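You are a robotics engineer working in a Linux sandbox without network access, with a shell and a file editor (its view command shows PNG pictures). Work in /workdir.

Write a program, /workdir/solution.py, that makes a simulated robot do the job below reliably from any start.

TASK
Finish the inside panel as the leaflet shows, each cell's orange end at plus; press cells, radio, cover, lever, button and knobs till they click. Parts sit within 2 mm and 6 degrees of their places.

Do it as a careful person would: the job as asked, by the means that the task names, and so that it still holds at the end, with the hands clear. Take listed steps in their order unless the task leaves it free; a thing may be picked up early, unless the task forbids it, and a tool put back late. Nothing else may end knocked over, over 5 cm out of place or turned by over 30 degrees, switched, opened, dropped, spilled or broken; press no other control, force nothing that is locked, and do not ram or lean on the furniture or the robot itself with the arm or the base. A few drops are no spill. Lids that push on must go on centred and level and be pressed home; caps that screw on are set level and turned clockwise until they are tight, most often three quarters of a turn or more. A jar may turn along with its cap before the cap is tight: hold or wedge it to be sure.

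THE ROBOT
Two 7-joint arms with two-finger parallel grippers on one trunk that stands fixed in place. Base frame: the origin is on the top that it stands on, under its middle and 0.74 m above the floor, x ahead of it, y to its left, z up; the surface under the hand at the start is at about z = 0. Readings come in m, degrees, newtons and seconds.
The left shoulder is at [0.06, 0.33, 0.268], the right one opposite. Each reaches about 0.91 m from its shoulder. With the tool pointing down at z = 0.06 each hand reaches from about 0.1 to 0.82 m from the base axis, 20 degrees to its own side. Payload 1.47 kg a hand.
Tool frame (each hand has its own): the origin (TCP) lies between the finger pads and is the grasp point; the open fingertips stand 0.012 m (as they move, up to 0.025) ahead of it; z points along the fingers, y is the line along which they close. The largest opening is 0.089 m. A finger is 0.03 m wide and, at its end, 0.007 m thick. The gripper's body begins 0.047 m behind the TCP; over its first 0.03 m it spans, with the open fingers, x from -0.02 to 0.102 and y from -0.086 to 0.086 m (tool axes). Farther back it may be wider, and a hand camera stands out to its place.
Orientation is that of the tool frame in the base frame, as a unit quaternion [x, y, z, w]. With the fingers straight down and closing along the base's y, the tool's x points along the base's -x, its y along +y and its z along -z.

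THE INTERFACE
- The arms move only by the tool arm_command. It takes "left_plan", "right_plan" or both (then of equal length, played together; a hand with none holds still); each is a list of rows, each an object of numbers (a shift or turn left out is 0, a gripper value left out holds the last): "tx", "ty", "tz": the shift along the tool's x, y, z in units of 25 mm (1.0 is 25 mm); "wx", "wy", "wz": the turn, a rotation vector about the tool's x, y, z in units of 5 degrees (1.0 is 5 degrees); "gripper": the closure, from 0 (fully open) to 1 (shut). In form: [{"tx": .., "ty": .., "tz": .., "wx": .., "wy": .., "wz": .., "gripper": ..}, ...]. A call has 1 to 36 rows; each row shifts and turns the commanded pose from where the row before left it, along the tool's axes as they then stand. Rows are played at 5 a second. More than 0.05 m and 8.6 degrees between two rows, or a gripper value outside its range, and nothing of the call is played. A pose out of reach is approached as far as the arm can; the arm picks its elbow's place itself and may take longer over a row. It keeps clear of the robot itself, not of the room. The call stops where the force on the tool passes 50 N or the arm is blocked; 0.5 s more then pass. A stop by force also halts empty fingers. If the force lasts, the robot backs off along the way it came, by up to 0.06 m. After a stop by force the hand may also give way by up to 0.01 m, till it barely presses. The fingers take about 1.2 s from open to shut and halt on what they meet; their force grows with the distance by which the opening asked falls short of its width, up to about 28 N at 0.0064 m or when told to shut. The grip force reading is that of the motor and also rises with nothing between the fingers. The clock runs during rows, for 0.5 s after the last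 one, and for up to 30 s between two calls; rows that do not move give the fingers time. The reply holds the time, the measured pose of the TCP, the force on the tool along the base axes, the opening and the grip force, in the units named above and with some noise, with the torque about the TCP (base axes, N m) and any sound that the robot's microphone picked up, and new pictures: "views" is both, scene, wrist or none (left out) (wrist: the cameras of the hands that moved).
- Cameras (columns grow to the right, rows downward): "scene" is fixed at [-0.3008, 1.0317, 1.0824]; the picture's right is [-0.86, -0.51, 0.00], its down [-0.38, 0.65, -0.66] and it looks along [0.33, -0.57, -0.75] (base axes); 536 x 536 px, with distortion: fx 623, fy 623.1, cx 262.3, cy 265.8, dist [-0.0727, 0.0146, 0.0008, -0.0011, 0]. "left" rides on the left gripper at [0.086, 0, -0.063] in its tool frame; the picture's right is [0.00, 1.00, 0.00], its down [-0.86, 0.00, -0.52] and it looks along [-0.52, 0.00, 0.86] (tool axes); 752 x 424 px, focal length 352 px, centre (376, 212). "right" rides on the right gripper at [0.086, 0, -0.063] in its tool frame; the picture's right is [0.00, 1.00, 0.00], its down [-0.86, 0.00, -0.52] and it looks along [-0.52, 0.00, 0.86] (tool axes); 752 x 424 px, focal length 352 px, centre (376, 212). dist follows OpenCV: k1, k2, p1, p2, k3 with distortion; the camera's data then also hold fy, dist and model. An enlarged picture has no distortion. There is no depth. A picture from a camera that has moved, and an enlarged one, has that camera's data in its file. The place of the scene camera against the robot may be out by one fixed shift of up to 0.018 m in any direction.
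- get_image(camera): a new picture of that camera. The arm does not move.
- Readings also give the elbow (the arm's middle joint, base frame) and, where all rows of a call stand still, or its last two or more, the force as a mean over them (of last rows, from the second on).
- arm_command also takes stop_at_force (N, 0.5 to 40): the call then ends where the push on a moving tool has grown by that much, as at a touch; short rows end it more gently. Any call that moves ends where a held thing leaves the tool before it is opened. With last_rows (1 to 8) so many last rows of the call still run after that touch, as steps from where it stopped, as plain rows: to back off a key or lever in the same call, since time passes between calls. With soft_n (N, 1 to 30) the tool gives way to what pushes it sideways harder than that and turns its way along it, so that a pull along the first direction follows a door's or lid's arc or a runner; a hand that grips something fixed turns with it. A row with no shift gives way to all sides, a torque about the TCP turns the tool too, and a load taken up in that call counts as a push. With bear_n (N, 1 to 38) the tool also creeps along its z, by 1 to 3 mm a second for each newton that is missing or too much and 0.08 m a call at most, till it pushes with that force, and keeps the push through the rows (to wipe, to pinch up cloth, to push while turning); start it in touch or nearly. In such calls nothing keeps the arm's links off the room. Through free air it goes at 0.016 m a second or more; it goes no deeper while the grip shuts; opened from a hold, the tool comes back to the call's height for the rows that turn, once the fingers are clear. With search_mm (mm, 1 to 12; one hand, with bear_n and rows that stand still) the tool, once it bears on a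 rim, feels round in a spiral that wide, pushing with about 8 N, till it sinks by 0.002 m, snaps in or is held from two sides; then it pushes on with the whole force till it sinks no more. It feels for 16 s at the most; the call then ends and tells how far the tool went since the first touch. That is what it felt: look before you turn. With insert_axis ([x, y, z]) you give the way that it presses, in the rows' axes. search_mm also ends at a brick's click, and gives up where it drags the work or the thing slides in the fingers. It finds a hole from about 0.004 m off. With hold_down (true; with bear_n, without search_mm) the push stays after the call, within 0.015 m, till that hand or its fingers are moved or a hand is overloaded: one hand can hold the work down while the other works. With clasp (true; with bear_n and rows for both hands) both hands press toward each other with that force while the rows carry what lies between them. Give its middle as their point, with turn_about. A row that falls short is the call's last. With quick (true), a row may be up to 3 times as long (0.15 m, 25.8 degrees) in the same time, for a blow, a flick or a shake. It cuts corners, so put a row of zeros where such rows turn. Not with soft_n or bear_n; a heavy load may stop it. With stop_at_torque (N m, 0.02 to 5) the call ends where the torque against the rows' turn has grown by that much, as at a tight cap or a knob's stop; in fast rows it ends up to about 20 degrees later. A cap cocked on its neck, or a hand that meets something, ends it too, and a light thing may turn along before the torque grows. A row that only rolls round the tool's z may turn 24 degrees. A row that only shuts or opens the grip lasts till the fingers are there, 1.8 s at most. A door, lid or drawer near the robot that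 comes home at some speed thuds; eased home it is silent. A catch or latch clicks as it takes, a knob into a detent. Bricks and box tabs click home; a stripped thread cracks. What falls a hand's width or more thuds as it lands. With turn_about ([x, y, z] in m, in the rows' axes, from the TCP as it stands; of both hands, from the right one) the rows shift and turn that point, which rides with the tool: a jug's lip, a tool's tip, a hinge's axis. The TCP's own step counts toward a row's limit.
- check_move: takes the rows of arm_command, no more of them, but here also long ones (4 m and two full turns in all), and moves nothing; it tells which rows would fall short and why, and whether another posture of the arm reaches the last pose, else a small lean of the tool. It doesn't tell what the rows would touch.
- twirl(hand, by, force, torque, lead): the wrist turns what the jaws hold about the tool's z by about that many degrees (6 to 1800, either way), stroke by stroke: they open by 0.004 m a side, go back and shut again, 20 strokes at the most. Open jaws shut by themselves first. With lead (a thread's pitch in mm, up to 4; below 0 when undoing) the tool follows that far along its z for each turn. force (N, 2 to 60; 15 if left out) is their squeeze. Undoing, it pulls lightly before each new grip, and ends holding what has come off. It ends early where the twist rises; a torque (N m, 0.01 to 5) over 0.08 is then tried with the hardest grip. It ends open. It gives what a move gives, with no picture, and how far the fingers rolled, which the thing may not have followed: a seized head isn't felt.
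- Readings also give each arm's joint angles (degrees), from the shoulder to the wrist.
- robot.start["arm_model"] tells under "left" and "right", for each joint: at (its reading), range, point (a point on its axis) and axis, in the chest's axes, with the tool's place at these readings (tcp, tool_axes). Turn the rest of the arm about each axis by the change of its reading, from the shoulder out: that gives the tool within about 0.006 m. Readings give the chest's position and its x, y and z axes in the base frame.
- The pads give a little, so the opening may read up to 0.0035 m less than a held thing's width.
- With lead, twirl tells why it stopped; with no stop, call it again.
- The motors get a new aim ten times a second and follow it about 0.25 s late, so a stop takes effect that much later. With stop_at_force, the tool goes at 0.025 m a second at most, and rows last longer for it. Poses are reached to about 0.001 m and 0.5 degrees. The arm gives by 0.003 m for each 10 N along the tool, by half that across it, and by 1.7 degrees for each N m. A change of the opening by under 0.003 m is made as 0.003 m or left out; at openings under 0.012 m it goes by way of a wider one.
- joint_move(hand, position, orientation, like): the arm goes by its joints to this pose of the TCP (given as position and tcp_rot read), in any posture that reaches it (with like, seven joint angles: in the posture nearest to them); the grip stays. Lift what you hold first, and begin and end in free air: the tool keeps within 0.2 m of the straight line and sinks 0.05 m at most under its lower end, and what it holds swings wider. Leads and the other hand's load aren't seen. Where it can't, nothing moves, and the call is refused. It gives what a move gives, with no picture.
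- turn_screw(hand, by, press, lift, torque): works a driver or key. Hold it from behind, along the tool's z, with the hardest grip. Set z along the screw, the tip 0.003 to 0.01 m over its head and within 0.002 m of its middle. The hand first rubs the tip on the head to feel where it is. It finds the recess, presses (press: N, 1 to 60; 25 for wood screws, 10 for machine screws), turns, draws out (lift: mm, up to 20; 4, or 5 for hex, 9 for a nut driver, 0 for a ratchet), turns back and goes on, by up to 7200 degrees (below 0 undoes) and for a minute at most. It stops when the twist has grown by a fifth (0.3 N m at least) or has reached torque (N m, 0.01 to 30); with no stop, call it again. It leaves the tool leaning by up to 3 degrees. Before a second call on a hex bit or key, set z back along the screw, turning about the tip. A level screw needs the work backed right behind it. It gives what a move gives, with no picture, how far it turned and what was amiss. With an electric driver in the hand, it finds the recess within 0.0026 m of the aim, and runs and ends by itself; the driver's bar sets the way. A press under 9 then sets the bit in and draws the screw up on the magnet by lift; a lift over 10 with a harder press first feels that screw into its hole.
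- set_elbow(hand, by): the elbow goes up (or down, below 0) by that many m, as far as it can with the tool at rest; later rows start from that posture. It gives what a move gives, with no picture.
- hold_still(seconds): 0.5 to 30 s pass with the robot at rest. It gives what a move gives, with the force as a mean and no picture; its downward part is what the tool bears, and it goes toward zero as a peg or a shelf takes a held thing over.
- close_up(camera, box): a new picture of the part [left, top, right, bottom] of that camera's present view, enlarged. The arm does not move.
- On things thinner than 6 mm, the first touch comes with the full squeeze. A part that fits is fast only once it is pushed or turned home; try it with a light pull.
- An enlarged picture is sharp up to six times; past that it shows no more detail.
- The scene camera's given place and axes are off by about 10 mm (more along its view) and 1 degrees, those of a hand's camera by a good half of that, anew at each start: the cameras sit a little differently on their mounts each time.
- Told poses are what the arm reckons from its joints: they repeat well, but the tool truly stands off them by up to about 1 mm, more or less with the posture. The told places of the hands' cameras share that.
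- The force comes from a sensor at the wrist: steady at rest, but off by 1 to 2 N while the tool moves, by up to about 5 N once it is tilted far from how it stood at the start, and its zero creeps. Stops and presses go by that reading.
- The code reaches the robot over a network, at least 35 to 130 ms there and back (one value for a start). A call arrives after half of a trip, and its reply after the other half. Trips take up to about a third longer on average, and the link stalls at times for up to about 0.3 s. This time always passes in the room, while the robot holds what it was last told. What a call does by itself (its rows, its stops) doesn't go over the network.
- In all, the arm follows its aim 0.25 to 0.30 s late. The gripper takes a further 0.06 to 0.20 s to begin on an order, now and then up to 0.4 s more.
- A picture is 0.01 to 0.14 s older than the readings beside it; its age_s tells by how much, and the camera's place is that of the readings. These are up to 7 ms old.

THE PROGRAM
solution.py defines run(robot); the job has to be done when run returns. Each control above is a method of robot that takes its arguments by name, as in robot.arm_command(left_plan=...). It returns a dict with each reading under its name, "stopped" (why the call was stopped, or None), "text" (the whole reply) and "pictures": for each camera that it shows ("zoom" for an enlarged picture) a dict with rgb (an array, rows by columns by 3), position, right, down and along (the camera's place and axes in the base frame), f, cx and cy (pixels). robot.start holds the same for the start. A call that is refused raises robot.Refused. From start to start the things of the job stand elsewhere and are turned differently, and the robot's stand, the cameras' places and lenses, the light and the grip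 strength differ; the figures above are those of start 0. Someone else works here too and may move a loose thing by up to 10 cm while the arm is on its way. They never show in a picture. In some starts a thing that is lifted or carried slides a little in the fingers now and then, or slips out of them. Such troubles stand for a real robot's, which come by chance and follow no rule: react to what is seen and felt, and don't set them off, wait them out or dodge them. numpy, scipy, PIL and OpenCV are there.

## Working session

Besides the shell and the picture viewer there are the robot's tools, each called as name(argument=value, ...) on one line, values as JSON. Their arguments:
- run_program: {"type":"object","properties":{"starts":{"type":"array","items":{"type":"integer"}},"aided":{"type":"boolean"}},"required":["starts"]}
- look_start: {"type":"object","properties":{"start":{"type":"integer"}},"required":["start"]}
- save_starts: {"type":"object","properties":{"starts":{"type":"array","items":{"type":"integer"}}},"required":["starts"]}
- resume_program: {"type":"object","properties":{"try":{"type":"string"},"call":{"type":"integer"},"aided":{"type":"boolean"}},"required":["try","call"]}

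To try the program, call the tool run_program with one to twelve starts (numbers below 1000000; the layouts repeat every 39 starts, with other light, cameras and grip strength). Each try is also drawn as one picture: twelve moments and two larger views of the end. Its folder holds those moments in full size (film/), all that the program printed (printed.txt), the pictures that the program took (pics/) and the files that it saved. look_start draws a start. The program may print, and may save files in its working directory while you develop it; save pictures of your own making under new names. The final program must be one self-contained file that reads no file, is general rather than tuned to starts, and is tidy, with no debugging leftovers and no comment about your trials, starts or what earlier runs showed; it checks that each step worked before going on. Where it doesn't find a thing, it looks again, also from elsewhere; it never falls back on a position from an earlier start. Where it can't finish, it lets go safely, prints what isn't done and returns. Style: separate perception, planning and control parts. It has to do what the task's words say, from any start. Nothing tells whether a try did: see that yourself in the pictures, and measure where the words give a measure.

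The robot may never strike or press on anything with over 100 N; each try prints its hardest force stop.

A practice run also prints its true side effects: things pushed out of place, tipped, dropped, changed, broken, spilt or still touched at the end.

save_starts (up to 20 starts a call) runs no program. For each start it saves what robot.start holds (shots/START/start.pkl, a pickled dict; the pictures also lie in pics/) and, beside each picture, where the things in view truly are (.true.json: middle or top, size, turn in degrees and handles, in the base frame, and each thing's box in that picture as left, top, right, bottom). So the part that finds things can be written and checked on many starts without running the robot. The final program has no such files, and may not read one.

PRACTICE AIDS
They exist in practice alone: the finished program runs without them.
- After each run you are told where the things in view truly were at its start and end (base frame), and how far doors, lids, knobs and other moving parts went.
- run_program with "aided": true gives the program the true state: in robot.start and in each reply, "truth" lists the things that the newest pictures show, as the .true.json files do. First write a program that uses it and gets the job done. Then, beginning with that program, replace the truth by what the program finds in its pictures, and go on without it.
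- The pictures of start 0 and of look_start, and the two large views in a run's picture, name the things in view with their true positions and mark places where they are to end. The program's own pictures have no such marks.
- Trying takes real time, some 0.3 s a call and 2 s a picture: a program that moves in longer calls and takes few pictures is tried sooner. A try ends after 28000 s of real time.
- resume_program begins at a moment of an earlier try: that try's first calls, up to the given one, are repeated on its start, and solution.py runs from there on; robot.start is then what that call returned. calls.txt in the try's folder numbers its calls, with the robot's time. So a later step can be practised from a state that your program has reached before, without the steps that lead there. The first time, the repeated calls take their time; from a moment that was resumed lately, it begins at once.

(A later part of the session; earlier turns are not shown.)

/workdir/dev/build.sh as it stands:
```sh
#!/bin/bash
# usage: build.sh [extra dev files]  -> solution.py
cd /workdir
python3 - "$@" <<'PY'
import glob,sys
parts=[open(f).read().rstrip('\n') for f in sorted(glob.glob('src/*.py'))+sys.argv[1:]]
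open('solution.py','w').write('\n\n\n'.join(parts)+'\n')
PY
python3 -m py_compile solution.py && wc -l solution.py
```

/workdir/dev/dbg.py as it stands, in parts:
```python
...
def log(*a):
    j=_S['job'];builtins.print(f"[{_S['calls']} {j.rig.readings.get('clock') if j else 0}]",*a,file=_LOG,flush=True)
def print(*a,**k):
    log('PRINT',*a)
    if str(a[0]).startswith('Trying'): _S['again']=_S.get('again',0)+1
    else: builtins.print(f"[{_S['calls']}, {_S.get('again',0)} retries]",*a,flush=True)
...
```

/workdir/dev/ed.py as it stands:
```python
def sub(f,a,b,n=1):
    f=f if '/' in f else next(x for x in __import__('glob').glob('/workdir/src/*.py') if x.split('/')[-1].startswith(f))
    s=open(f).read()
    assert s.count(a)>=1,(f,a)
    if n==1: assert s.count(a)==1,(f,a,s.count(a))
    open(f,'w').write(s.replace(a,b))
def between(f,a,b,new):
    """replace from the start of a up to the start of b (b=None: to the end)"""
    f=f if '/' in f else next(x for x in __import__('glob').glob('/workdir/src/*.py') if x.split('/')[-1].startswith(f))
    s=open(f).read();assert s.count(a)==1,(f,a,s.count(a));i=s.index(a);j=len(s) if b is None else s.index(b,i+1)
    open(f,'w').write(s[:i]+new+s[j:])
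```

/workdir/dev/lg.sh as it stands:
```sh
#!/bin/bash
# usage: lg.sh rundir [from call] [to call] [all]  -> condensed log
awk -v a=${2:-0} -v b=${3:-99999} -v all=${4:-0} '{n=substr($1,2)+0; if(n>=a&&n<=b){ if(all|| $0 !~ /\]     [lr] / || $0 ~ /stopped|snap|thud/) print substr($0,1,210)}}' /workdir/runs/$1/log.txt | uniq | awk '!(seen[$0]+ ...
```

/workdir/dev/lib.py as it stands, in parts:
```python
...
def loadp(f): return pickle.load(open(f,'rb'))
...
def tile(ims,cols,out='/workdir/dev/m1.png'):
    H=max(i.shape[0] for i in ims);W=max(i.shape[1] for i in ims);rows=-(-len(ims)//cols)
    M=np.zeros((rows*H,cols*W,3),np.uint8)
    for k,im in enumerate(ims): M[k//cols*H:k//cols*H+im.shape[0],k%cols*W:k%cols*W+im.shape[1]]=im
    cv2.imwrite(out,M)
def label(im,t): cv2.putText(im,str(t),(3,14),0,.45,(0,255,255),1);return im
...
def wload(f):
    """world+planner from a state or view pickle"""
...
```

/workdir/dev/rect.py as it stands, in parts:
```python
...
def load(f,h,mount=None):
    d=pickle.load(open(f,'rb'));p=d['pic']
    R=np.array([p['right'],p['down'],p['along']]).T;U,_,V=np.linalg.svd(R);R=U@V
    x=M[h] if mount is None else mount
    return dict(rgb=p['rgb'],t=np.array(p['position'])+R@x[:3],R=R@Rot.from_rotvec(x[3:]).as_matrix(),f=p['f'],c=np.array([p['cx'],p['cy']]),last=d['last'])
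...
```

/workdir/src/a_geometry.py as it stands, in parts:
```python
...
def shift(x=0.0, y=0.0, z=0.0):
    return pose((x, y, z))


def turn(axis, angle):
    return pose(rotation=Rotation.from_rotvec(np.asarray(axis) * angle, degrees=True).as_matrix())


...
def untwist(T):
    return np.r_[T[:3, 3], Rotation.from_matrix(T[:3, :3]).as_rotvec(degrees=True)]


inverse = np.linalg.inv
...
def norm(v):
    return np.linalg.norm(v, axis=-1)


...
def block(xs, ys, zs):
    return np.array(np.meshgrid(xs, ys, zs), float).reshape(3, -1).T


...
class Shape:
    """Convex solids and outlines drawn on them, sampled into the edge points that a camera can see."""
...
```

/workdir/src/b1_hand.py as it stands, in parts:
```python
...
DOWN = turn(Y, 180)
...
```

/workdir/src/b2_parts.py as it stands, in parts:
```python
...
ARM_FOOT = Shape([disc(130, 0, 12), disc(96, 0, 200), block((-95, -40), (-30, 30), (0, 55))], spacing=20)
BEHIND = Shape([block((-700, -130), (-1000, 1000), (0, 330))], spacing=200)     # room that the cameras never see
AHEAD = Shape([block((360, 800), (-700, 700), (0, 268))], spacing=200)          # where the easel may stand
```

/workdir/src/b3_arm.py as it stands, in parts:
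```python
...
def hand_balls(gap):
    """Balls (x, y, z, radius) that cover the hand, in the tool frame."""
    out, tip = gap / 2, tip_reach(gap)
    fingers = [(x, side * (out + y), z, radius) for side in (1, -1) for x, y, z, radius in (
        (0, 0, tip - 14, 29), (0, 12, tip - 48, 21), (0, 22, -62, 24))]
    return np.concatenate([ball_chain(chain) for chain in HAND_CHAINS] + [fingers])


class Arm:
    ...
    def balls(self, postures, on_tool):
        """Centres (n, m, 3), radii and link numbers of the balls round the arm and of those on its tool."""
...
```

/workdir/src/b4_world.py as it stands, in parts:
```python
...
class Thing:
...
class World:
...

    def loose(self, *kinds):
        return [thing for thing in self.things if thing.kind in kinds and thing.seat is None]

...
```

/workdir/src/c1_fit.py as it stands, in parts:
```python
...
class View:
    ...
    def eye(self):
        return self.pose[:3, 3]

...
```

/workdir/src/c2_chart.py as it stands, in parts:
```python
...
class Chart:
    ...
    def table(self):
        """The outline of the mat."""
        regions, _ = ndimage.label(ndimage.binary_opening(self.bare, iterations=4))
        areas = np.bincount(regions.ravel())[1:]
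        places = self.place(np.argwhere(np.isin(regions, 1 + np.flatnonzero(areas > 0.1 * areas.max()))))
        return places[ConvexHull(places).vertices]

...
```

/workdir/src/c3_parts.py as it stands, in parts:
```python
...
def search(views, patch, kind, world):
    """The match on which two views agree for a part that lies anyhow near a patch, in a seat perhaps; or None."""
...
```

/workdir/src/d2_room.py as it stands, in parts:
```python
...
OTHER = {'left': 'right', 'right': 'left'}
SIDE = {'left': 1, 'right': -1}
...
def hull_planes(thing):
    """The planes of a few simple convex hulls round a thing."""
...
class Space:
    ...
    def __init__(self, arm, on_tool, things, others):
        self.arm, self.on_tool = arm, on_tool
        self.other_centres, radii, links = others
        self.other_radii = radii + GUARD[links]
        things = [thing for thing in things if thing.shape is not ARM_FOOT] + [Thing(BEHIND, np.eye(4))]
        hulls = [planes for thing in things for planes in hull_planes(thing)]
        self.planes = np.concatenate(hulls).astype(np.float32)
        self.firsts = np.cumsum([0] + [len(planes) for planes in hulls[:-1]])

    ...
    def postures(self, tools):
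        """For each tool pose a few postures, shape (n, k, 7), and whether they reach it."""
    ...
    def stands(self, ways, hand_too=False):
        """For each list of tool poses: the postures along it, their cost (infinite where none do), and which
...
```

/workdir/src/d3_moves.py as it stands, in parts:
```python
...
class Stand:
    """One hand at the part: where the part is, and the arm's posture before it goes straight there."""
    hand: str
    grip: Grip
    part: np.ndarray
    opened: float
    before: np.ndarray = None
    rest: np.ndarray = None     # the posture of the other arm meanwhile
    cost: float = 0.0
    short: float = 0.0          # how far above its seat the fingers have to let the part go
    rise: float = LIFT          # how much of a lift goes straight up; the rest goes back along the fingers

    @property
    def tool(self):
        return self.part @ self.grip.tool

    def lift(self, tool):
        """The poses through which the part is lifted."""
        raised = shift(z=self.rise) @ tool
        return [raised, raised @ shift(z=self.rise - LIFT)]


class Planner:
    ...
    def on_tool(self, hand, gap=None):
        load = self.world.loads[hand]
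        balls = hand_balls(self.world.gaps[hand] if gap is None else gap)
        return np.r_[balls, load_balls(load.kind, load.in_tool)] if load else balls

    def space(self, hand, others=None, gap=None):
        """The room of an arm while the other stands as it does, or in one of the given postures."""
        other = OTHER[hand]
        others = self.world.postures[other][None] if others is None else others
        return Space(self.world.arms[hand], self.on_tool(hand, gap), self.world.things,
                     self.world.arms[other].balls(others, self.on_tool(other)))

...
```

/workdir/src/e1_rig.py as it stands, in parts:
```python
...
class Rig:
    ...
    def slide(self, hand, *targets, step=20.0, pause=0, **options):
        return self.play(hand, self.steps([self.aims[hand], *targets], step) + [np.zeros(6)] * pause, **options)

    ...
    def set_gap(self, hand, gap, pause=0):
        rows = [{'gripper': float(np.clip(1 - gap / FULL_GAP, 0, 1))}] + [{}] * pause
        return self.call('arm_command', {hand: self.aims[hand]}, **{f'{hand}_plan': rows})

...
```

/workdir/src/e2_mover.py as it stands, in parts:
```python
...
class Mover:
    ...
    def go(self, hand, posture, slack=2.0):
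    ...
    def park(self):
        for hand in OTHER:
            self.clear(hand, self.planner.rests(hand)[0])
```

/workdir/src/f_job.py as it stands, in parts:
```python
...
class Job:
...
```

```bash
cd /workdir; dev/lg.sh 029_start147 68 90 1; echo; grep -n "force\|54" runs/029_start124/calls.txt | head -0; grep -E "passed|passes|50 N" runs/029_start124/log.txt | cut -c1-250; head -3 runs/029_start147/calls.txt | cut -c1-300
```

```text
[68 123.9]     l rows3  p [ 270.8 -189.5   80.7] e [ 0.5  0.7 -0.5] gap 10.1 F [-0.1  0.1  0.1]   
[69 127.1]     l rows14 stop_at_force=6 p [ 270.3 -190.2   66.7] e [0. 0. 0.] gap 10.1 F [ 0.  -0.7  0.4] stopped in row 13   
[70 129.3]     l rows8 stop_at_force=18 p [ 270.4 -190.6   63.2] e [0. 0. 0.] gap 10.1 F [-2.1  3.2 10.4]  snap 
[70 129.3]   lowered to 0.0
[71 131.0]     l grip 0.84 p [ 270.4 -190.4   63.1] e [ 0.   0.2 -0.1] gap 14.0 F [0.3 0.2 0.2]   
[72 132.9]     l rows6  p [ 270.6 -189.9  111.9] e [0. 0. 0.] gap 14.0 F [-0.4 -0.1  0.1]   
[72 132.9] ADVANCE carrier
[72 132.9]   plan_look 0s right cost 3.7 tilt 5 w 88.8 open 89 short 0.0 grip [ 407.8 -306.3  179.4  179.8   -0.     7.9]
[73 135.8]     r grip 0.00 p [ 103.6 -831.3  365.9] e [-0.3 -0.1 -0.2] gap 88.8 F [ 0.   0.  -0.1]   
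[74 138.9]     l joint_move p [428.7 388.8 362.1] e [ 0.4 -1.1  0.2] gap 14.0 F [0.  0.1 0. ]   
[75 141.9]     l joint_move p [105.2 831.2 365.5] e [ 1.3  0.1 -0.5] gap 14.0 F [-0.1  0.   0. ]   
[76 144.5]     r joint_move p [ 407.4 -306.   179.4] e [-0.4  0.3 -0. ] gap 88.8 F [-0.4  0.1  0.1]   
[77 144.5]   recognise 7s [ 374.1 -306.3] [73.8 99.6] ['cover', 'carrier'] -> ('carrier', 0.89, False, array([ 375.8, -306.1,   10.3]), 0, -1.5)
[77 144.5]   plan_take 1s left cost 8.3 tilt 0 w 58.0 open 72 short 0.0 grip [  -0.    -0.    34.2 -127.3  127.3    0. ]
[78 155.2]     l grip 0.19 p [103.8 831.5 366. ] e [-0.1  0.4 -0. ] gap 72.5 F [-0.1 -0.1  0.2]   
[79 157.8]     r joint_move p [ 103.  -831.6  366.4] e [-0.9 -0.4  0.3] gap 88.8 F [ 0.2  0.  -0.6]   
[80 160.2]     l joint_move p [684.7 459.6 388.1] e [0. 0. 0.] gap 71.7 F [-21.6  15.7  -2.3]   
[81 161.3]     l joint_move p [687.2 455.  388.5] e [0. 0. 0.] gap 72.5 F [-4.9  0.8  0. ] stopped (left hand): the force on the tool passed its limit at 67 N (the readings are from   after the stop); the comma
[81 161.3] PRINT Trying again: the left arm was stopped on its way.
[81 161.3] ADVANCE carrier
[81 161.3]   plan_take 1s left cost 9.1 tilt 0 w 58.0 open 72 short 0.0 grip [  -0.    -0.    34.2 -127.3 -127.3   -0. ]
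[82 164.9]     l joint_move p [ 356.7 -270.1  295. ] e [-0.4 -0.6  0.2] gap 72.5 F [ 0.1 -0.2  0.2]   
[83 166.3]     l joint_move p [ 374.6 -306.4   94.8] e [-0.9  0.1  0.5] gap 72.5 F [-0.2 -0.4 -0.1]   
[85 166.3]   confirm carrier [-0.9 -0.3  0.3 -0.1  0.5  0. ] 0.89 [ 374.8 -306.5   10.7]
[86 168.2]     l rows3  p [ 375.1 -306.3   70.5] e [-0.   0.4 -0.2] gap 72.5 F [-0.2 -0.1  0. ]   
[87 170.6]     l rows9 stop_at_force=6 p [ 374.9 -306.4   35. ] e [-0.1  0.2  0.3] gap 72.5 F [0.1 0.  0. ]   
[88 172.8]     l grip 1.00 p [ 374.8 -306.3   34.9] e [-0.2  0.3  0.2] gap 58.0 F [ 0.  -0.1  0. ]   
[89 175.0]     l rows8  p [ 375.1 -306.3   90.1] e [0.3 0.  0.2] gap 58.0 F [ 0.  -0.1 -0.5]   
[90 175.0]   in hand carrier [ 0.8 -0.1  0.4 -0.1  0.3  0.2] sup 0.72 0.79
[90 175.0] ADVANCE carrier
[90 175.0]   plan_put 0s left cost 1.9 tilt 0 w 58.0 open 62 short 2 grip [  0.   -0.9  34.9 127.1 127.3  -0.1]

1 0.8 s arm_command
2 1.6 s arm_command
3 4.3 s joint_move
```

```bash
cd /workdir; ls runs/029_start147/film | head -20; ls shots/30/pics; python3 - <<'E'
import json,glob,collections
N=collections.defaultdict(list)
for f in glob.glob('/workdir/shots/*/pics/*.true.json'):
    for t in json.load(open(f))['things']:
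        N[t['name']].append((f.split('/')[3],t.get('centre'),t.get('size')))
for k,v in N.items():
    if len(v)<25 : print(k,len(v),v[:6])
E
```

```text
00_0s.png
01_42s.png
02_75s.png
03_121s.png
04_175s.png
05_228s.png
06_322s.png
07_400s.png
08_556s.png
09_807s.png
10_902s.png
11_1036s.png
000_left.json
000_left.png
000_left.true.json
000_right.json
000_right.png
000_right.true.json
000_scene.json
000_scene.png
000_scene.true.json
foam block 6 [('17', [0.87, -0.16, 0.13], None), ('17', [0.87, -0.16, 0.13], None), ('17', [0.87, -0.16, 0.13], None), ('32', [0.82, -0.11, 0.13], None), ('32', [0.82, -0.11, 0.13], None), ('32', [0.82, -0.11, 0.13], None)]
parts bin 3 [('22', [0.85, 0.09, 0.148], [0.11, 0.17, 0.075]), ('22', [0.85, 0.09, 0.148], [0.11, 0.17, 0.075]), ('22', [0.85, 0.09, 0.148], [0.11, 0.17, 0.075])]
```

View /workdir/runs/029_start147/film.png

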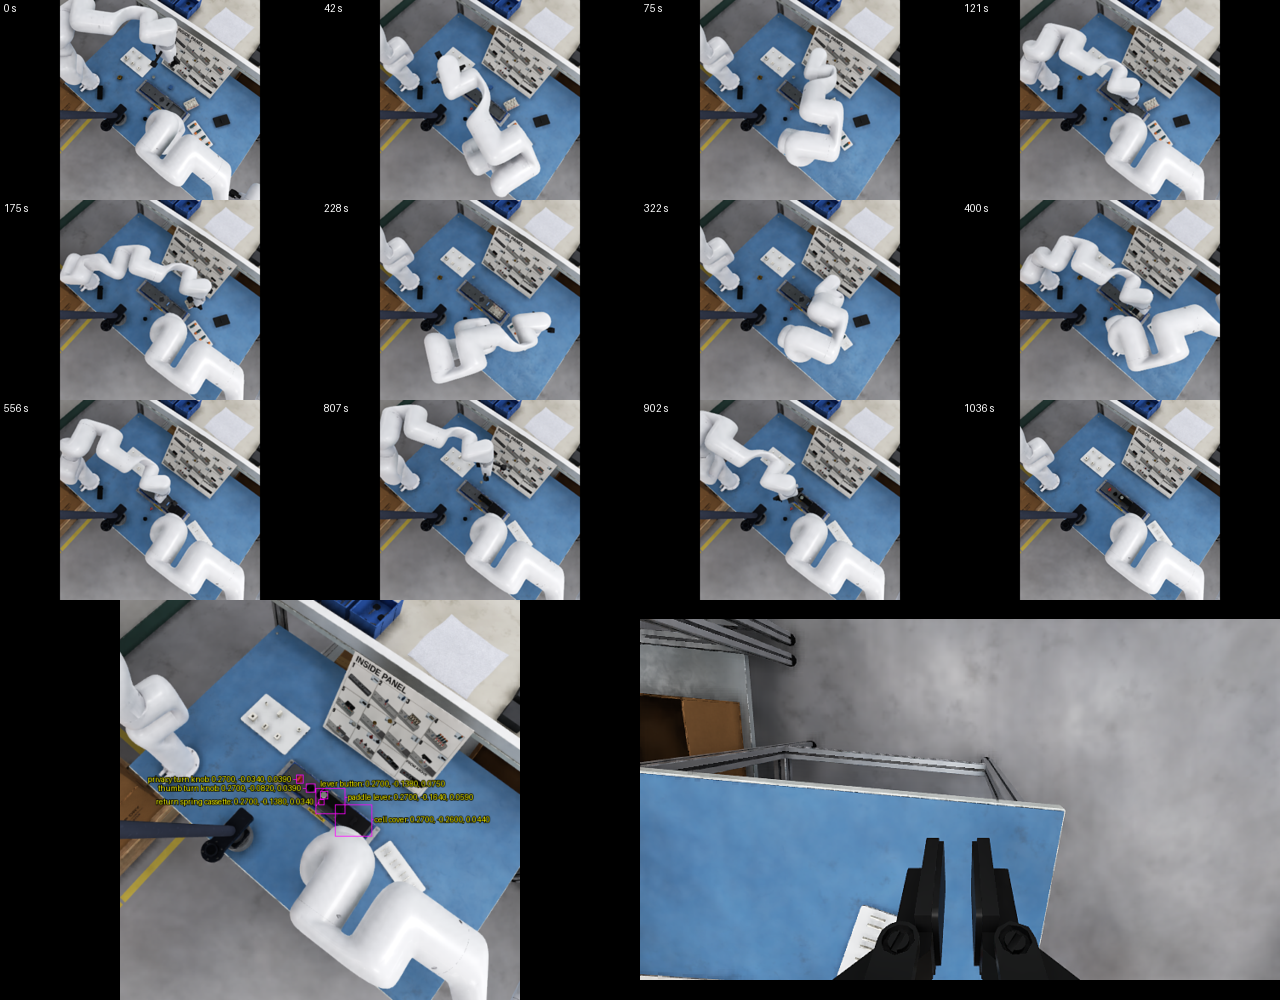

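```bash
cd /workdir; export OMP_NUM_THREADS=1; python3 - <<'E'
exec(open('/workdir/dev/lib.py').read())
ims=[label(cv2.resize(cv2.imread(f'shots/{n}/pics/000_scene.png'),(250,250),interpolation=cv2.INTER_AREA),n) for n in range(0,39) if n%4!=3 or n>34]
tile(ims[:30],6)
for r in sorted(glob.glob('runs/029_*')):
    s=loadp(sorted(glob.glob(r+'/s0*.pkl'))[0]);t=s['table'];print(r[-3:],int(r[-3:])%39,t.min(0).round(),t.max(0).round(),[untwist(x[1])[[0,1,5]].round() for x in s['things'] if x[0]=='EASEL'])
E
```

```text
117 0 [-112. -424.] [672. 818.] [array([548., 146.,  -5.])]
120 3 [ -62. -472.] [722. 768.] [array([579.,  33.,  -7.])]
121 4 [-114. -820.] [674. 422.] [array([ 492., -176.,   -5.])]
123 6 [ -62. -720.] [720. 524.] [array([ 601., -175.,    3.])]
124 7 [ -64. -372.] [722. 868.] [array([587., 161.,   4.])]
125 8 [ -62. -768.] [720. 474.] [array([548., -79.,   5.])]
126 9 [ -64. -620.] [722. 620.] [array([597.,  16.,  -5.])]
127 10 [ -62. -574.] [724. 672.] [array([600., -18.,   5.])]
128 11 [ -64. -472.] [724. 768.] [array([585., 176.,  -6.])]
139 22 [-112. -818.] [672. 426.] [array([ 499., -272.,   -1.])]
142 25 [ -62. -470.] [726. 768.] [array([558., 231.,  14.])]
147 30 [ -62. -768.] [720. 470.] [array([ 582., -169.,    1.])]
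```

View /workdir/dev/m1.png

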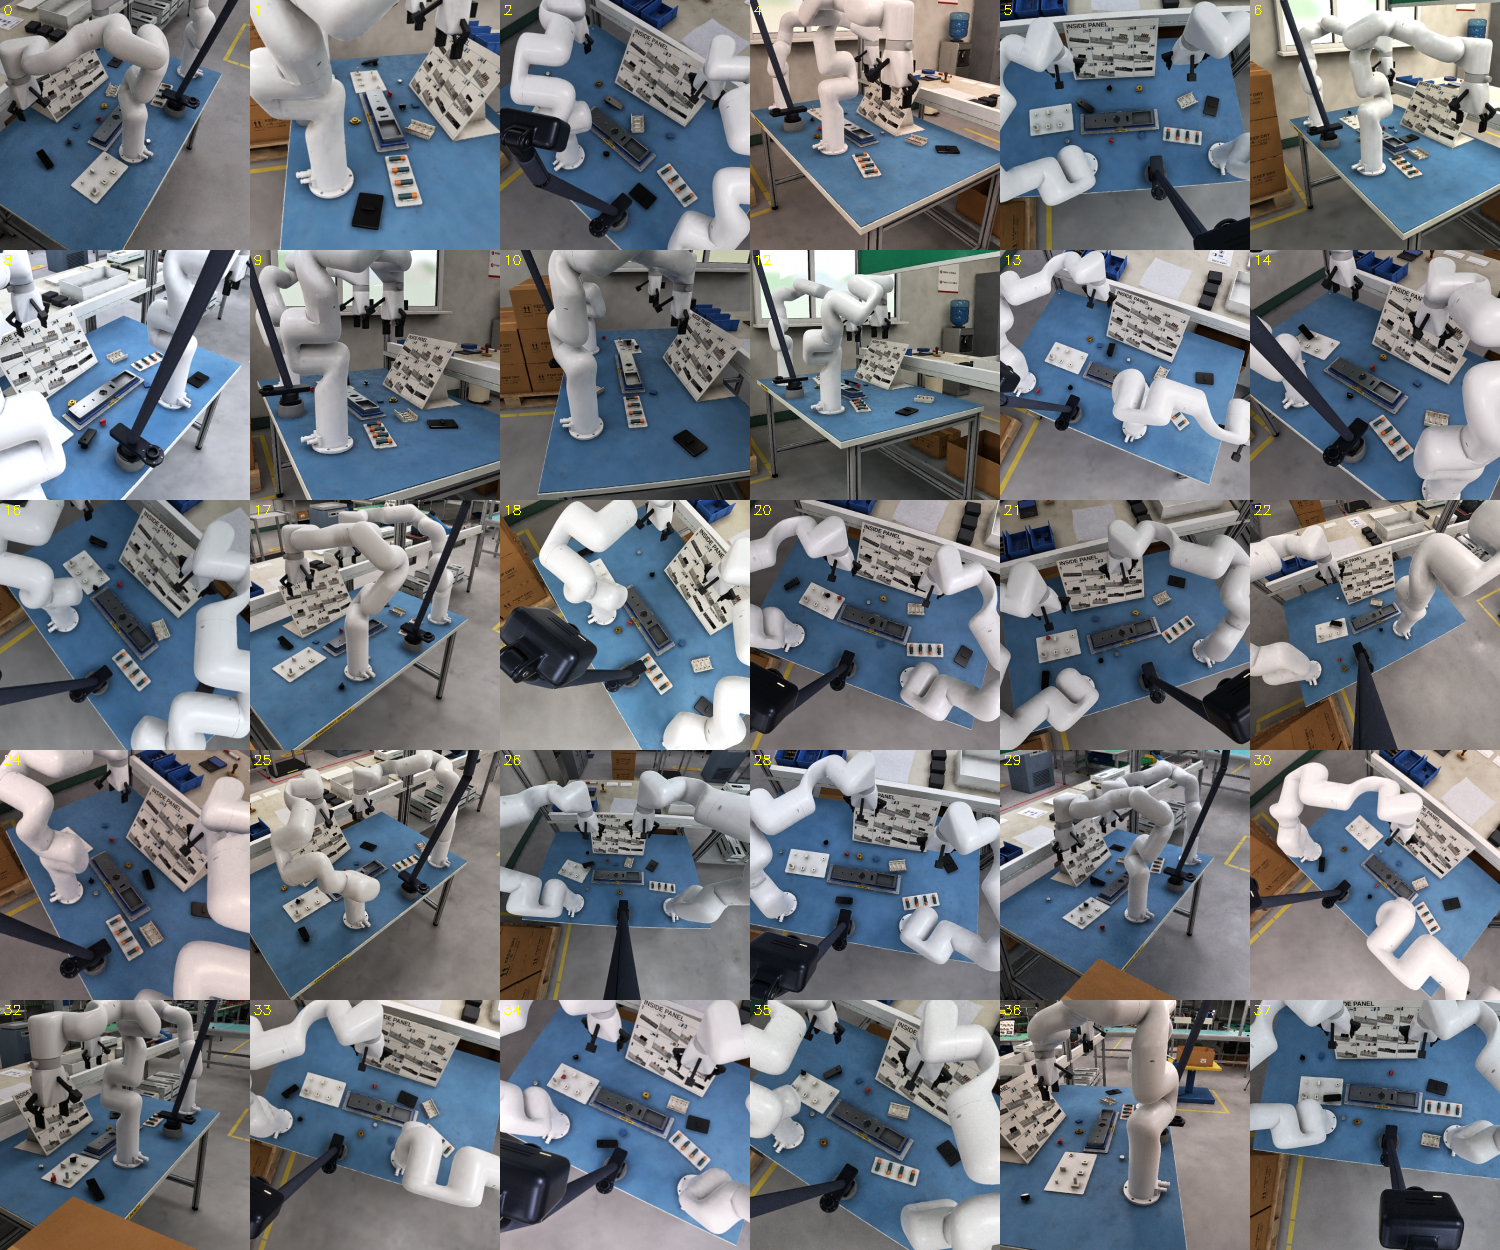

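```bash
cd /workdir; dev/lg.sh 029_start128 322 352 1 | grep -v "cannot slide" | cut -c1-150 | sed 's/the robot refused joint_move: it found no way there; nothing moved/REF/' | head -60; echo; dev/lg.sh 029_start142 340 356 1 | grep -v "cannot slide" | cut -c1-150 | sed 's/the robot refused joint_move: it found no way there; nothing moved/REF/' | head -30
```

```text
[322 570.6]     l rows3  p [269.7 162.1 107. ] e [-0.5 -0.   0.7] gap 0.0 F [ 0.3 -0.1  0.1]   
[323 572.9]     l rows9 stop_at_force=14 p [269.8 161.5  99.3] e [0. 0. 0.] gap 0.0 F [-0.4  0.   0.6] stopped in row 9 (  
[324 575.0]     l rows8 stop_at_force=28 p [270.6 161.4  98.1] e [0. 0. 0.] gap 0.0 F [ 0.2 -0.2 -0.2] stopped in row 8 ( snap 
[325 576.8]     l rows6  p [270.1 162.5 153.4] e [-0.7  1.2  0.3] gap 0.0 F [ 0.1 -0.1  0.1]   
[325 576.8]   pressed; clicks 1
[325 576.8] ADVANCE button
[325 576.8]   plan_look 1s left cost 5.2 tilt 10 w 88.8 open 89 short 0.0 grip [ 250.9  204.5  165.1 -170.8   45.8   14.9]
[326 579.4]     l grip 0.00 p [270.2 162.4 153.2] e [-0.6  1.1  0.1] gap 88.8 F [ 0.1 -0.3  0.1]   
[327 581.0]     l joint_move p [251.2 204.4 165.6] e [ 0.3 -0.1  0.5] gap 88.8 F [ 0.4 -0.3 -0.3]   
[328 581.0]   recognise 7s [186. 242.] [24. 24.] ['thumb knob', 'button', 'privacy knob'] -> ('button', 1.01, False, array([185.5, 241.9,   7.2]), 180
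[329 581.0]   recognise 5s [170. 178.] [28. 28.] ['thumb knob', 'button'] -> ('thumb knob', 0.94, False, array([170.6, 177.7,  13.1]), 0, None)
[329 581.0]   plan_take 12s right cost 20.9 tilt 0 w 8.0 open 22 short 0.0 grip [  -2.3   -8.7  -19.9   -0.    -0.  -105. ]
[330 608.0]     r grip 0.75 p [ 104.2 -831.1  366.6] e [-0.  -0.2  0.5] gap 22.4 F [-0.3  0.8  0.3]   
[331 611.0]     l joint_move p [472.3 617.8 365.5] e [ 0.3 -1.  -0.6] gap 88.8 F [ 0.2 -0.1  0.4]   
[332 613.7]     r joint_move p [ 433.  -341.4  362.1] e [-0.1  0.6  0.2] gap 22.4 F [-0.7  0.6 -0.1]   
[332 613.7]   !! joint_move REF
[333 616.1]     r joint_move p [448.1 -30.9 274.2] e [-0.3 -0.7  0.3] gap 22.4 F [-0.5  0.6 -0.1]   
[333 616.1]   !! joint_move REF
[334 617.6]     r joint_move p [350.7 123.5 213.9] e [ 0.  -0.3 -0.1] gap 22.4 F [-0.5  0.7  0.4]   
[334 617.6]   !! joint_move REF
[335 618.7]     r joint_move p [276.1 185.7 179.7] e [ 0.  -0.2 -0.5] gap 22.4 F [-1.1  0.9 -0.1]   
[335 618.7]   !! joint_move REF
[337 619.8]     r joint_move p [233.4 210.9 162.5] e [-0.1 -0.9  0.1] gap 22.4 F [-0.6  0.7  0.1]   
[337 619.8]   !! joint_move REF
[338 619.8] PRINT Trying again: REF.
[338 619.8] ADVANCE button
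[338 619.8]   plan_take 10s right cost 20.9 tilt 0 w 8.0 open 22 short 0.0 grip [   0.     0.   -19.9   -0.    -0.  -120. ]
[338 619.8]   !! joint_move REF
[340 631.2]     r joint_move p [210.5 226.4 153.3] e [-0.1 -0.7 -0.4] gap 22.4 F [-0.5  0.5  0.1]   
[340 631.2]   !! joint_move REF
[341 631.2]   !! joint_move REF
[343 632.4]     r rows2  p [200.1 233.  149. ] e [ 1.5 -1.3  0.1] gap 22.4 F [-0.3  0.6  0.2]   
[343 632.4]   !! joint_move REF
[344 632.4]   !! joint_move REF
[345 632.4]   !! joint_move REF
[347 634.3]     r rows1  p [199.3 233.7 148.9] e [ 2.4 -1.7  0.8] gap 22.4 F [-0.5  0.7  0. ]   
[347 634.3]   !! joint_move REF
[348 634.3] PRINT Trying again: REF.
[348 634.3] ADVANCE button
[348 634.3]   plan_take 10s right cost 20.9 tilt 0 w 8.0 open 22 short 0.0 grip [   0.     0.   -19.9   -0.    -0.  -165. ]
[348 634.3]   !! joint_move REF
[349 634.3]   !! joint_move REF
[350 634.3]   !! joint_move REF
[352 645.5]     r rows2  p [198.3 234.7 137.4] e [0. 0. 0.] gap 22.4 F [-0.9  0.8  0.1]   
[352 645.5]   !! joint_move REF

[340 605.5]     l joint_move p [160.9 142.5 269.4] e [ 0.  -0.2  0.1] gap 88.8 F [ 0.4  0.2 -0.1]   
[341 605.5]   recognise 7s [122. 210.] [24. 24.] ['thumb knob', 'button', 'privacy knob'] -> ('button', 0.91, False, array([122.4, 207.3,   7.3]), 0, 
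[341 605.5]   plan_take 2s right cost 10.6 tilt 0 w 20.6 open 35 short 0.0 grip [   0.    -0.    32.5 -166.3   68.9    0. ]
[342 617.2]     r grip 0.61 p [ 103.5 -831.4  366.6] e [-0.3 -0.1  0.5] gap 34.8 F [ 0.3  0.1 -0.1]   
[343 619.8]     l joint_move p [377.9 261.  288.1] e [-0.4  0.3  0.7] gap 88.8 F [ 0.1  0.2 -0.2]   
[344 621.5]     l joint_move p [471.  619.1 366.1] e [-1.   0.7  0.1] gap 88.8 F [-0.1  0.3 -0.2]   
[345 624.0]     r joint_move p [ 348.2 -566.4  361.9] e [-1.  -0.7  0. ] gap 34.8 F [ 0.   0.4 -0.2]   
[346 627.2]     r joint_move p [335.6 -78.2 362. ] e [ 0.6 -0.1  0.1] gap 34.8 F [ 0.5  0.1 -0.1]   
[346 627.2]   !! joint_move REF
[347 628.6]     r joint_move p [278.8  97.5 243.3] e [-0.2  0.2  0. ] gap 34.8 F [ 0.1 -0.3  0. ]   
[347 628.6]   !! joint_move REF
[348 629.7]     r joint_move p [209.2 164.5 170.3] e [-0.2 -0.4 -0.5] gap 34.8 F [0.4 0.3 0. ]   
[348 629.7]   !! joint_move REF
[349 629.7]   !! joint_move REF
[351 630.7]     r joint_move p [188.6 177.8 152.1] e [ 0.3 -0.1  0.5] gap 34.8 F [0.4 0.1 0.5]   
[351 630.7]   !! joint_move REF
[352 630.7] PRINT Trying again: REF.
[352 630.7] ADVANCE button
[352 630.7]   plan_take 1s right cost 11.2 tilt 0 w 20.6 open 35 short 0.0 grip [ -0.   -0.   32.5 -68.9 166.3   0. ]
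[353 635.5]     r joint_move p [139.7  36.4 184.8] e [ 0.4 -1.  -0.1] gap 34.8 F [ 0.5  0.1 -0.1]   
[353 635.5]   !! joint_move REF
[354 637.6]     r joint_move p [136.2 126.5 153.8] e [ 0.4  0.2 -0.3] gap 34.8 F [0.5 0.1 0.1]   
[354 637.6]   !! joint_move REF
[356 638.9]     r joint_move p [133.9 147.4 141.7] e [-0.1 -0.3  0.3] gap 34.8 F [0.2 0.  0. ]   
[356 638.9]   !! joint_move REF
```

```bash
cd /workdir; export OMP_NUM_THREADS=1; cat > dev/t_ref.py <<'E'
exec(open('/workdir/dev/lib.py').read())
import re
def pairs(W):
    B={h:W.arms[h].balls(W.postures[h][None],hand_balls(W.gaps[h])) for h in OTHER}
    (a,ra,la),(b,rb,lb)=B['left'],B['right']
    D=norm(a[0][:,None]-b[0])-ra[:,None]-rb
    out=sorted((D[la==i][:,lb==j].min().round(),f'L{i}R{j}') for i in range(8) for j in range(8))[:4]
    own=[]
    for h,(a,r,l) in B.items():
        D=norm(a[0][:,None]-a[0])-r[:,None]-r
        own+=[(D[l==i][:,l==j].min().round(),f'{h[0]}{i}-{j}') for i in range(5) for j in range(5,8) if j-i>2]
    return ' '.join(f'{n}:{d:.0f}' for d,n in out+sorted(own)[:3])
for r in sorted(glob.glob(sys.argv[1])):
    for l in open(r+'/log.txt'):
        if 'PRINT' in l and ('refused' in l or 'arrive' in l or 'free way' in l):
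            n=int(l[1:].split()[0]);f=f'{r}/s{n:04d}.pkl'
            if not os.path.exists(f): continue
            W,P=wload(f);print(r[-3:],n,l.split('again: ')[1][:22],'|',*[q.round().astype(int) for q in W.postures.values()],pairs(W))
E
python3 dev/t_ref.py 'runs/029*' | uniq
```

```text
125 292 the right hand did not | [-82  -8  -3 108   0  64   0] [-93 -32  -3 165  -3  62  -1] L3R4:431 L3R3:432 L2R3:444 L2R4:459 r2-5:87 r1-7:113 r0-7:114
128 338 the robot refused join | [-33  -8  -2 108   0  64   0] [ 69  22   4  99  -1  59 149] L1R7:105 L0R7:111 L2R6:111 L3R6:114 l2-5:223 r2-5:238 l4-7:242
128 348 the robot refused join | [-33  -8  -2 108   0  64   0] [ 73  25   4  96  -1  58 142] L1R7:58 L0R7:69 L2R6:73 L3R6:80 l2-5:223 l4-7:242 r2-5:242
128 355 the robot refused join | [-33  -8  -2 108   0  64   0] [ 72  26   5  97  -2  57 133] L1R7:53 L0R7:66 L2R6:72 L3R6:81 l2-5:223 r2-5:241 l4-7:242
128 359 the robot refused join | [-33  -8  -2 108   0  64   0] [ 72  26   5  97  -2  57 133] L1R7:53 L0R7:66 L2R6:72 L3R6:81 l2-5:223 r2-5:241 l4-7:242
128 373 the robot refused join | [-82  -8  -3 108   0  64   0] [ 60  26  20 103 -11  53 116] L1R7:49 L0R7:62 L2R6:62 L3R6:75 r2-5:219 l2-5:223 l4-7:242
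128 379 the robot refused join | [-82  -8  -3 108   0  64   0] [ 46  29  36 100 -19  58 -96] L1R7:42 L0R7:61 L2R6:61 L3R6:68 r2-5:213 l2-5:223 l4-7:242
128 388 the robot refused join | [-82  -8  -3 108   0  64   0] [ 71  21   6 101  -2  58 114] L1R7:60 L2R6:72 L3R6:74 L0R7:86 l2-5:222 r2-5:234 l4-7:242
128 397 the robot refused join | [-82  -8  -3 108   0  64   0] [ 75  21   2 101  -1  58  58] L1R7:64 L2R6:65 L3R6:66 L0R7:73 l2-5:223 r2-5:235 l4-7:242
128 409 the robot refused join | [-35  -8   0 108   0  64   0] [ 73   8   5 106   0  66  79] L4R6:65 L1R7:85 L2R7:96 L3R6:97 l2-5:224 r2-5:226 r4-7:240
128 426 the robot refused join | [-81  -8  -3 108  -1  64   0] [  51   28   30  103  -16   54 -121] L1R7:51 L0R7:52 L2R6:62 L3R6:74 r2-5:211 l2-5:223 l4-7:242
128 503 the robot refused join | [-82  -8  -3 108  -1  64   0] [69 24  6 86 -2 71 50] L3R6:68 L4R6:79 L1R7:84 L2R7:93 l2-5:223 r4-7:237 l4-7:242
142 352 the robot refused join | [-34  -8  -1 108   0  64   0] [ 72  15   4 111  -1  54 115] L1R7:81 L0R7:102 L2R6:104 L3R6:111 r2-5:217 l2-5:223 l4-7:241
142 359 the robot refused join | [-34  -8  -1 108   0  64   0] [  79   11    2  120    0   50 -108] L1R7:72 L0R7:77 L2R6:89 L3R6:97 r2-5:200 l2-5:223 l4-7:241
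142 365 the robot refused join | [-34  -8  -1 108   0  64   0] [ 77   8   5 122   0  50  90] L1R7:82 L0R7:85 L2R6:95 L3R6:102 r2-5:194 l2-5:223 l4-7:241
142 374 the robot refused join | [-82  -8  -3 108  -1  64   0] [ 78  20   5 113  -2  47  44] L0R7:35 L1R7:35 L2R6:48 L1R6:58 r2-5:213 l2-5:223 l4-7:242
142 381 the robot refused join | [-82  -8  -3 108  -1  64   0] [ 77  18   6 114  -2  48 145] L1R7:36 L2R6:51 L0R7:54 L3R6:63 r2-5:210 l2-5:223 l4-7:242
142 399 the robot refused join | [-35  -8   0 108   0  64   0] [  68   18   10  111   -4   52 -156] L0R7:72 L1R7:72 L2R6:88 L1R6:97 r2-5:214 l2-5:224 l4-7:242
142 405 the robot refused join | [-35  -8   0 108   0  64   0] [ 79  11   3 120   3  50 112] L1R7:75 L0R7:77 L2R6:88 L3R6:97 r2-5:200 l2-5:224 l4-7:242
142 411 the robot refused join | [-35  -8   0 108   0  64   0] [  62   15   20  118  -11   50 -135] L1R7:74 L0R7:77 L2R6:85 L1R6:93 r2-5:191 l2-5:224 l4-7:242
147 319 no free way for the le | [  86  -30   -4  170 -168  -35  110] [-82  -8  -3 108  -1  64   0] L6R2:362 L6R3:368 L5R2:371 L6R1:383 l1-6:19 l1-7:19 l0-7:24
147 340 the robot refused join | [-32  -8  -3 108   0  64   0] [ 71  16   4 112 -18  64 -36] L1R7:93 L0R7:94 L2R6:113 L1R6:125 r2-5:215 l2-5:223 l4-7:241
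147 346 the robot refused join | [-32  -8  -3 108   0  64   0] [ 77  17   2 113 -18  63  41] L2R6:85 L1R6:94 L3R6:101 L0R7:113 r2-5:213 l2-5:223 l4-7:241
```

```bash
cd /workdir; export OMP_NUM_THREADS=1; cat dev/t_arm.py | head -30; cat dev/x4.py
```

```text
exec(open('/workdir/dev/lib.py').read())
MT={h:twist(np.r_[x[:3]*1000,np.degrees(x[3:])]) for h,x in loadp('/workdir/dev/mount0.pkl').items()}
st=loadp('shots/0/start.pkl');chest=pose(np.array(st['chest position'])*1000,np.array(st['chest axes']).T)
A={h:Arm(st['arm_model'][h],chest) for h in('left','right')}
def over(f,cam,q=None,sc=1.3):
    d=loadp(f);v=View(d['pic'],MT[cam]);h='right' if cam=='left' else 'left'
    im=cv2.resize((255*(v.rgb/255.)**.7).astype(np.uint8)[:,:,::-1],None,fx=sc,fy=sc,interpolation=cv2.INTER_CUBIC)
    c,r,l=A[h].balls(np.array([d['last'][h+'_joint angles']]),hand_balls(d['last'][h+'_finger_gap']*1000))
    M=np.zeros(im.shape[:2],np.uint8)
    dirs=unit(np.random.default_rng(0).normal(size=(600,3)))
    for p,rr in zip(c[0],r):
        P=p+rr*dirs
        if v.depth(P).min()<20: continue
        cv2.fillConvexPoly(M,cv2.convexHull((v.project(P)*sc).astype(np.int32)),1)
    cv2.drawContours(im,cv2.findContours(M,cv2.RETR_LIST,cv2.CHAIN_APPROX_NONE)[0],-1,(0,0,255),1)
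    return im
if __name__=='__main__':
    ims=[over(f'runs/009_start0/{n}.pkl','left') for n in('arm_back','arm_front','arm_side')]
    for n in ('gfront','gside'):
        d=loadp(f'runs/006_start0/{n}.pkl');cam=min(('left','right'),key=lambda h:abs(norm(np.array(d['pic']['position'])-d['last'][h+'_position'])-.1067))
        ims.append(over(f'runs/006_start0/{n}.pkl',cam))
    tile(ims,2)
    for n in range(39):
        s=loadp(f'shots/{n}/start.pkl')
        for h in('left','right'):
            T=pose(np.array(s[h+'_position'])*1000,Rotation.from_quat(s[h+'_tcp_rot']).as_matrix())
            e=untwist(inverse(T@CAMERA)@View(s['pictures'][h]).told)
            if norm(e[:3])>.5 or norm(e[3:])>.2: print(n,h,e)
def run(robot):
    import pickle,re,time
    RES='/workdir/runs/026_start78/s0375.pkl'
    robot.start.update({k:v for k,v in pickle.load(open('/workdir/shots/0/start.pkl','rb')).items() if k not in robot.start})
    job=Job(robot);W,R,P,M=job.world,job.rig,job.planner,job.mover
    _restore(W,pickle.load(open(RES,'rb')));W.things=W.besides(*[p for p in W.patches if p.pose[0,3]<60 and p.pose[1,3]>200])
    out=open('out.txt','w');h='left';print(W.postures,file=out)
    def row(a,b): return dict(zip(('tx','ty','tz','wx','wy','wz'),(untwist(inverse(a)@b)/np.repeat((25,5),3)).tolist()))
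    def chk(h,Ts):
        t=robot.check_move(**{h+'_plan':[row(a,c) for a,c in zip(Ts,Ts[1:])]})['text'];return re.sub(r'short: row [\d, ]+','',t)
    T=R.tool(h);print(chk(h,[T@shift(z=3*k) for k in range(14)]),file=out)
    M.withdraw(h,30,80);recs=[]
    for h in ('left','right'):
      M.park();foot=W.arms['left'].foot;R.set_gap(h,28)
      for b in (-113,-135) if h=='left' else (-113,):
       d=turn(Z,b)[:3,0]
       for tilt in (25,35):
        for roll in (0,180):
          for off in (-25,0,20,40,60,80):
            if roll and off in(-25,0,20): continue
            Rm=turn(Z,b+off)@turn(Y,tilt)@turn(Z,roll)@turn(X,180)
            T0=shift(*(foot+d*150+Z*9))@Rm@shift(z=-tip_reach(28))
            try:
                paths,c,_=P.space(h).stands([[shift(z=100)@T0]],True)
                if not np.isfinite(c[0]): print('no posture',h,b,tilt,roll,off,file=out);continue
                M.go(h,paths[0,0])
            except Setback as e: print(h,b,tilt,roll,off,e,file=out);continue
            Ts=[R.tool(h),T0]+[shift(*(-d*3*k))@T0 for k in range(1,35)]
            t=chk(h,Ts);m=re.search(r'\(row (\d+): ([^;]*); short by ([\d.]+)',t)
            if m:
                k=int(m.group(1));T=shift(*(d*float(m.group(3))*1000))@Ts[k]
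                recs.append(dict(hand=h,gap=28,tilt=tilt,roll=roll,off=off,k=k,T=T,why=m.group(2),postures=dict(W.postures)))
                print(h,b,tilt,roll,off,'row',k,'r',round(norm(carry(T,(0,0,tip_reach(28)))[:2]-foot[:2])),m.group(2),file=out,flush=True)
            pickle.dump(recs,open('recs.pkl','wb'))
```

```bash
cd /workdir; export OMP_NUM_THREADS=1; cat > dev/x5.py <<'E'
def run(robot):
    import pickle,re,time
    job=Job(robot);W,R,P,M=job.world,job.rig,job.planner,job.mover
    W.things.append(Thing(AHEAD,np.eye(4)))
    for hand in OTHER:
        tool=R.tool(hand);R.slide(hand,shift(z=max(0,330-tool[2,3]))@tool,step=40)
    out=open('out.txt','w');recs=[]
    def row(a,b): return dict(zip(('tx','ty','tz','wx','wy','wz'),(untwist(inverse(a)@b)/np.repeat((25,5),3)).tolist()))
    def chk(h,Ts):
        t=robot.check_move(**{h+'_plan':[row(a,c) for a,c in zip(Ts,Ts[1:])]})['text'];return re.sub(r'short: row [\d, ]+','',t)
    for h in ('right','left'):
      M.park();o=OTHER[h];foot=W.arms[o].foot;s=SIDE[o];R.set_gap(h,30)
      rests=list(P.rests(o));rests.append(rests[0]*[130/85,1,1,1,1,1,1]);rests.append(rests[0]*[60/85,1,1,1,1,1,1])
      for yaw in (0,90,180,270):
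        T0=shift(220,-s*20,330)@turn(Z,yaw)@DOWN
        paths,c,_=P.space(h).stands([[T0]],True)
        try: M.go(h,paths[0,0])
        except Setback as e: print(h,yaw,e,file=out);continue
        for rest in rests:
          try: M.go(o,rest)
          except Setback as e: print(h,yaw,rest,e,file=out);continue
          for b in (0,-25,-50,-75,-100):
            d=turn(Z,b*s)[:3,0]
            for z in (35,110,200,300):
              T1=shift(*(foot+d*340+Z*z))@turn(Z,yaw)@DOWN
              Ts=[R.tool(h),shift(z=330-z)@T1,T1]+[shift(*(-d*8*k))@T1 for k in range(1,35)]
              t=chk(h,Ts);m=re.search(r'\(row (\d+): ([^;]*); short by ([\d.]+)',t)
              if m:
                k=int(m.group(1));T=shift(*(d*float(m.group(3))*1000))@Ts[k]
                recs.append(dict(hand=h,gap=30,yaw=yaw,b=b,z=z,k=k,T=T,why=m.group(2),postures=dict(W.postures)))
                print(h,yaw,round(rest[0]),b,z,'row',k,'r',round(norm(T[:2,3]-foot[:2])),m.group(2),file=out,flush=True)
              else: print(h,yaw,round(rest[0]),b,z,t[:200],file=out)
          pickle.dump(recs,open('recs.pkl','wb'))
        M.go(o,rests[0])
E
cat > /tmp/e.py <<'E'
exec(open('/workdir/dev/ed.py').read())
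sub('b2',"AHEAD = Shape(","BEYOND = Shape([block((0, 800), (-1500, 1500), (0, 1500))], spacing=500)        # past the table's far edge\nAHEAD = Shape(")
sub('b4','''    def loose(self, *kinds):''','''    @property
    def bounds(self):
        """The room behind the robot and past the table, which is not charted and so not entered."""
        far = 660 if self.table is None else max(660, self.table[:, 0].max())
        return [Thing(BEHIND, np.eye(4)), Thing(BEYOND, shift(far))]

    def loose(self, *kinds):''')
sub('d2',"        things = [thing for thing in things if thing.shape is not ARM_FOOT] + [Thing(BEHIND, np.eye(4))]\n        hulls = [planes for thing in things for planes in hull_planes(thing)]","        hulls = [planes for thing in things if thing.shape is not ARM_FOOT for planes in hull_planes(thing)]")
sub('d3',"self.on_tool(hand, gap), self.world.things,\n","self.on_tool(hand, gap), self.world.things + self.world.bounds,\n")
E
python3 /tmp/e.py; dev/build.sh dev/x5.py
```

```text
2509 solution.py
```

run_program(starts=[0])

```text
start 0: the program ran to its end; ended at 271 s after 883 calls; force stops 0; side effects: none; picture: runs/030_start0/film.png
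truly, at the start (base frame, m): cell carrier middle [0.352, 0.03, 0.011], turned -75.0 degrees; return spring cassette middle [0.327, 0.156, 0.009], turned 177.0 degrees; lever spindle middle [0.092, 0.589, 0.025], turned -96.0 degrees; radio module middle [0.373, 0.336, 0.005], turned 11.0 degrees; alkaline cell middle [0.097, -0.002, 0.012], turned -83.0 degrees; alkaline cell middle [0.103, -0.05, 0.012], turned 97.0 degrees; alkaline cell middle [0.109, -0.097, 0.012], turned 97.0 degrees; alkaline cell middle [0.114, -0.145, 0.012], turned -83.0 degrees; cell cover middle [0.474, -0.198, 0.009], turned 94.0 degrees; paddle lever middle [0.371, 0.569, 0.01], turned 160.0 degrees; lever button middle [0.025, 0.247, 0.007], turned 122.0 degrees; thumb turn knob middle [0.341, 0.437, 0.013], turned -135.0 degrees; privacy turn knob middle [0.299, 0.25, 0.013], turned 165.0 degrees; inside panel leaflet middle [0.547, 0.148, 0.133], turned -95.0 degrees; inside panel housing middle [0.22, 0.2, 0.022], turned -90.0 degrees; lever parts board middle [0.118, 0.511, 0.013], turned -96.0 degrees
truly, at the end (base frame, m): cell carrier middle [0.352, 0.03, 0.011], turned -75.0 degrees; return spring cassette middle [0.327, 0.156, 0.009], turned 177.0 degrees; lever spindle middle [0.092, 0.589, 0.025], turned -96.0 degrees; radio module middle [0.373, 0.336, 0.005], turned 11.0 degrees; alkaline cell middle [0.114, -0.145, 0.012], turned -83.0 degrees; paddle lever middle [0.371, 0.569, 0.01], turned 160.0 degrees; lever button middle [0.025, 0.247, 0.007], turned 122.0 degrees; thumb turn knob middle [0.341, 0.437, 0.013], turned -135.0 degrees; privacy turn knob middle [0.299, 0.25, 0.013], turned 165.0 degrees; cell board middle [0.106, -0.074, 0.005], turned -83.0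 degrees; inside panel housing middle [0.22, 0.2, 0.022], turned -90.0 degrees; inside panel leaflet middle [0.547, 0.148, 0.133], turned -95.0 degrees
```

```bash
cd /workdir; export OMP_NUM_THREADS=1; python3 - <<'E'
exec(open('/workdir/dev/lib.py').read())
import collections
R=loadp('runs/030_start0/recs.pkl');print(len(R),collections.Counter((r['why'],r['k']<=2) for r in R))
W=World(loadp('shots/0/start.pkl'))
for h in OTHER:
  o=OTHER[h];foot=W.arms[o].foot
  for yaw in (0,180):
    print(h,'yaw',yaw)
    for j in sorted({round(abs(r['postures'][o][0])/5)*5 for r in R if r['hand']==h}):
        print('  J1',j,' | '.join(' '.join(next((f"{norm(r['T'][:2,3]-foot[:2]):3.0f}" if r['k']>2 else '  -' for r in R if r['hand']==h and r['yaw']==yaw and r['b']==b and r['z']==z and round(abs(r['postures'][o][0])/5)*5==j),'  ?') for b in (0,-25,-50,-75,-100)) for z in (35,110,200,300)))
E
```

```text
800 Counter({('the arm would meet the other arm', False): 432, ('the arm is stretched', True): 160, ("the arm would meet the robot's body", True): 154, ("the arm would meet the robot's body", False): 54})
left yaw 0
  J1 35   - 167 177 170   - |   - 156 178 173   - |   - 230 186 194   - |   - 220 185 195   -
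  J1 60   - 180 171 136   - |   - 182 175 162   - |   - 240 187 163   - |   - 227 186 187   -
  J1 80   - 175 135 136   - |   - 177 161 135   - |   - 187 165 137   - |   - 228 181 163   -
  J1 100   - 158 128 136   - |   - 168 142 126   - |   - 169 148 124   - |   - 207 167 135   -
  J1 125   - 158 128 136   - |   - 165 119 126   - |   - 163 117 133   - |   - 170 140 132   -
left yaw 180
  J1 35   - 156 176 171   - |   - 167 176 185   - |   - 172 186 194   - |   - 167 170 195 183
  J1 60   - 179 170 137   - |   - 183 181 162   - |   - 199 184 178   - |   - 183 184 188 155
  J1 80   - 175 136 137   - |   - 176 160 136   - |   - 188 173 155   - |   - 189 176 165 133
  J1 100   - 147 127 137   - |   - 167 142 127   - |   - 168 159 127   - |   - 182 166 136 137
  J1 125   - 127 127 137   - |   - 147 113 127   - |   - 149 129 132   - |   - 155 139 132 138
right yaw 0
  J1 35   - 168 177 171   - |   - 168 178 173   - |   - 230 186 194   - |   - 220 186 195   -
  J1 60   - 180 171 137   - |   - 183 176 162   - |   - 241 188 163   - |   - 228 186 188   -
  J1 80   - 176 136 137   - |   - 177 161 135   - |   - 189 165 137   - |   - 229 181 164   -
  J1 100   - 159 129 137   - |   - 169 143 127   - |   - 169 149 124   - |   - 207 168 136   -
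  J1 125   - 159 129 137   - |   - 166 120 127   - |   - 164 118 134   - |   - 171 140 133   -
right yaw 180
  J1 35   - 156 177 171   - |   - 168 177 185   - |   - 173 187 195   - |   - 168 171 196   -
  J1 60   - 180 171 137   - |   - 184 182 163   - |   - 200 186 178   - |   - 184 185 189   -
  J1 80   - 176 137 137   - |   - 177 161 136   - |   - 190 174 155   - |   - 190 177 165   -
  J1 100   - 148 128 137   - |   - 168 142 127   - |   - 169 160 127   - |   - 183 167 136 137
  J1 125   - 128 128 137   - |   - 148 115 128   - |   - 151 130 134   - |   - 156 141 133   -
```

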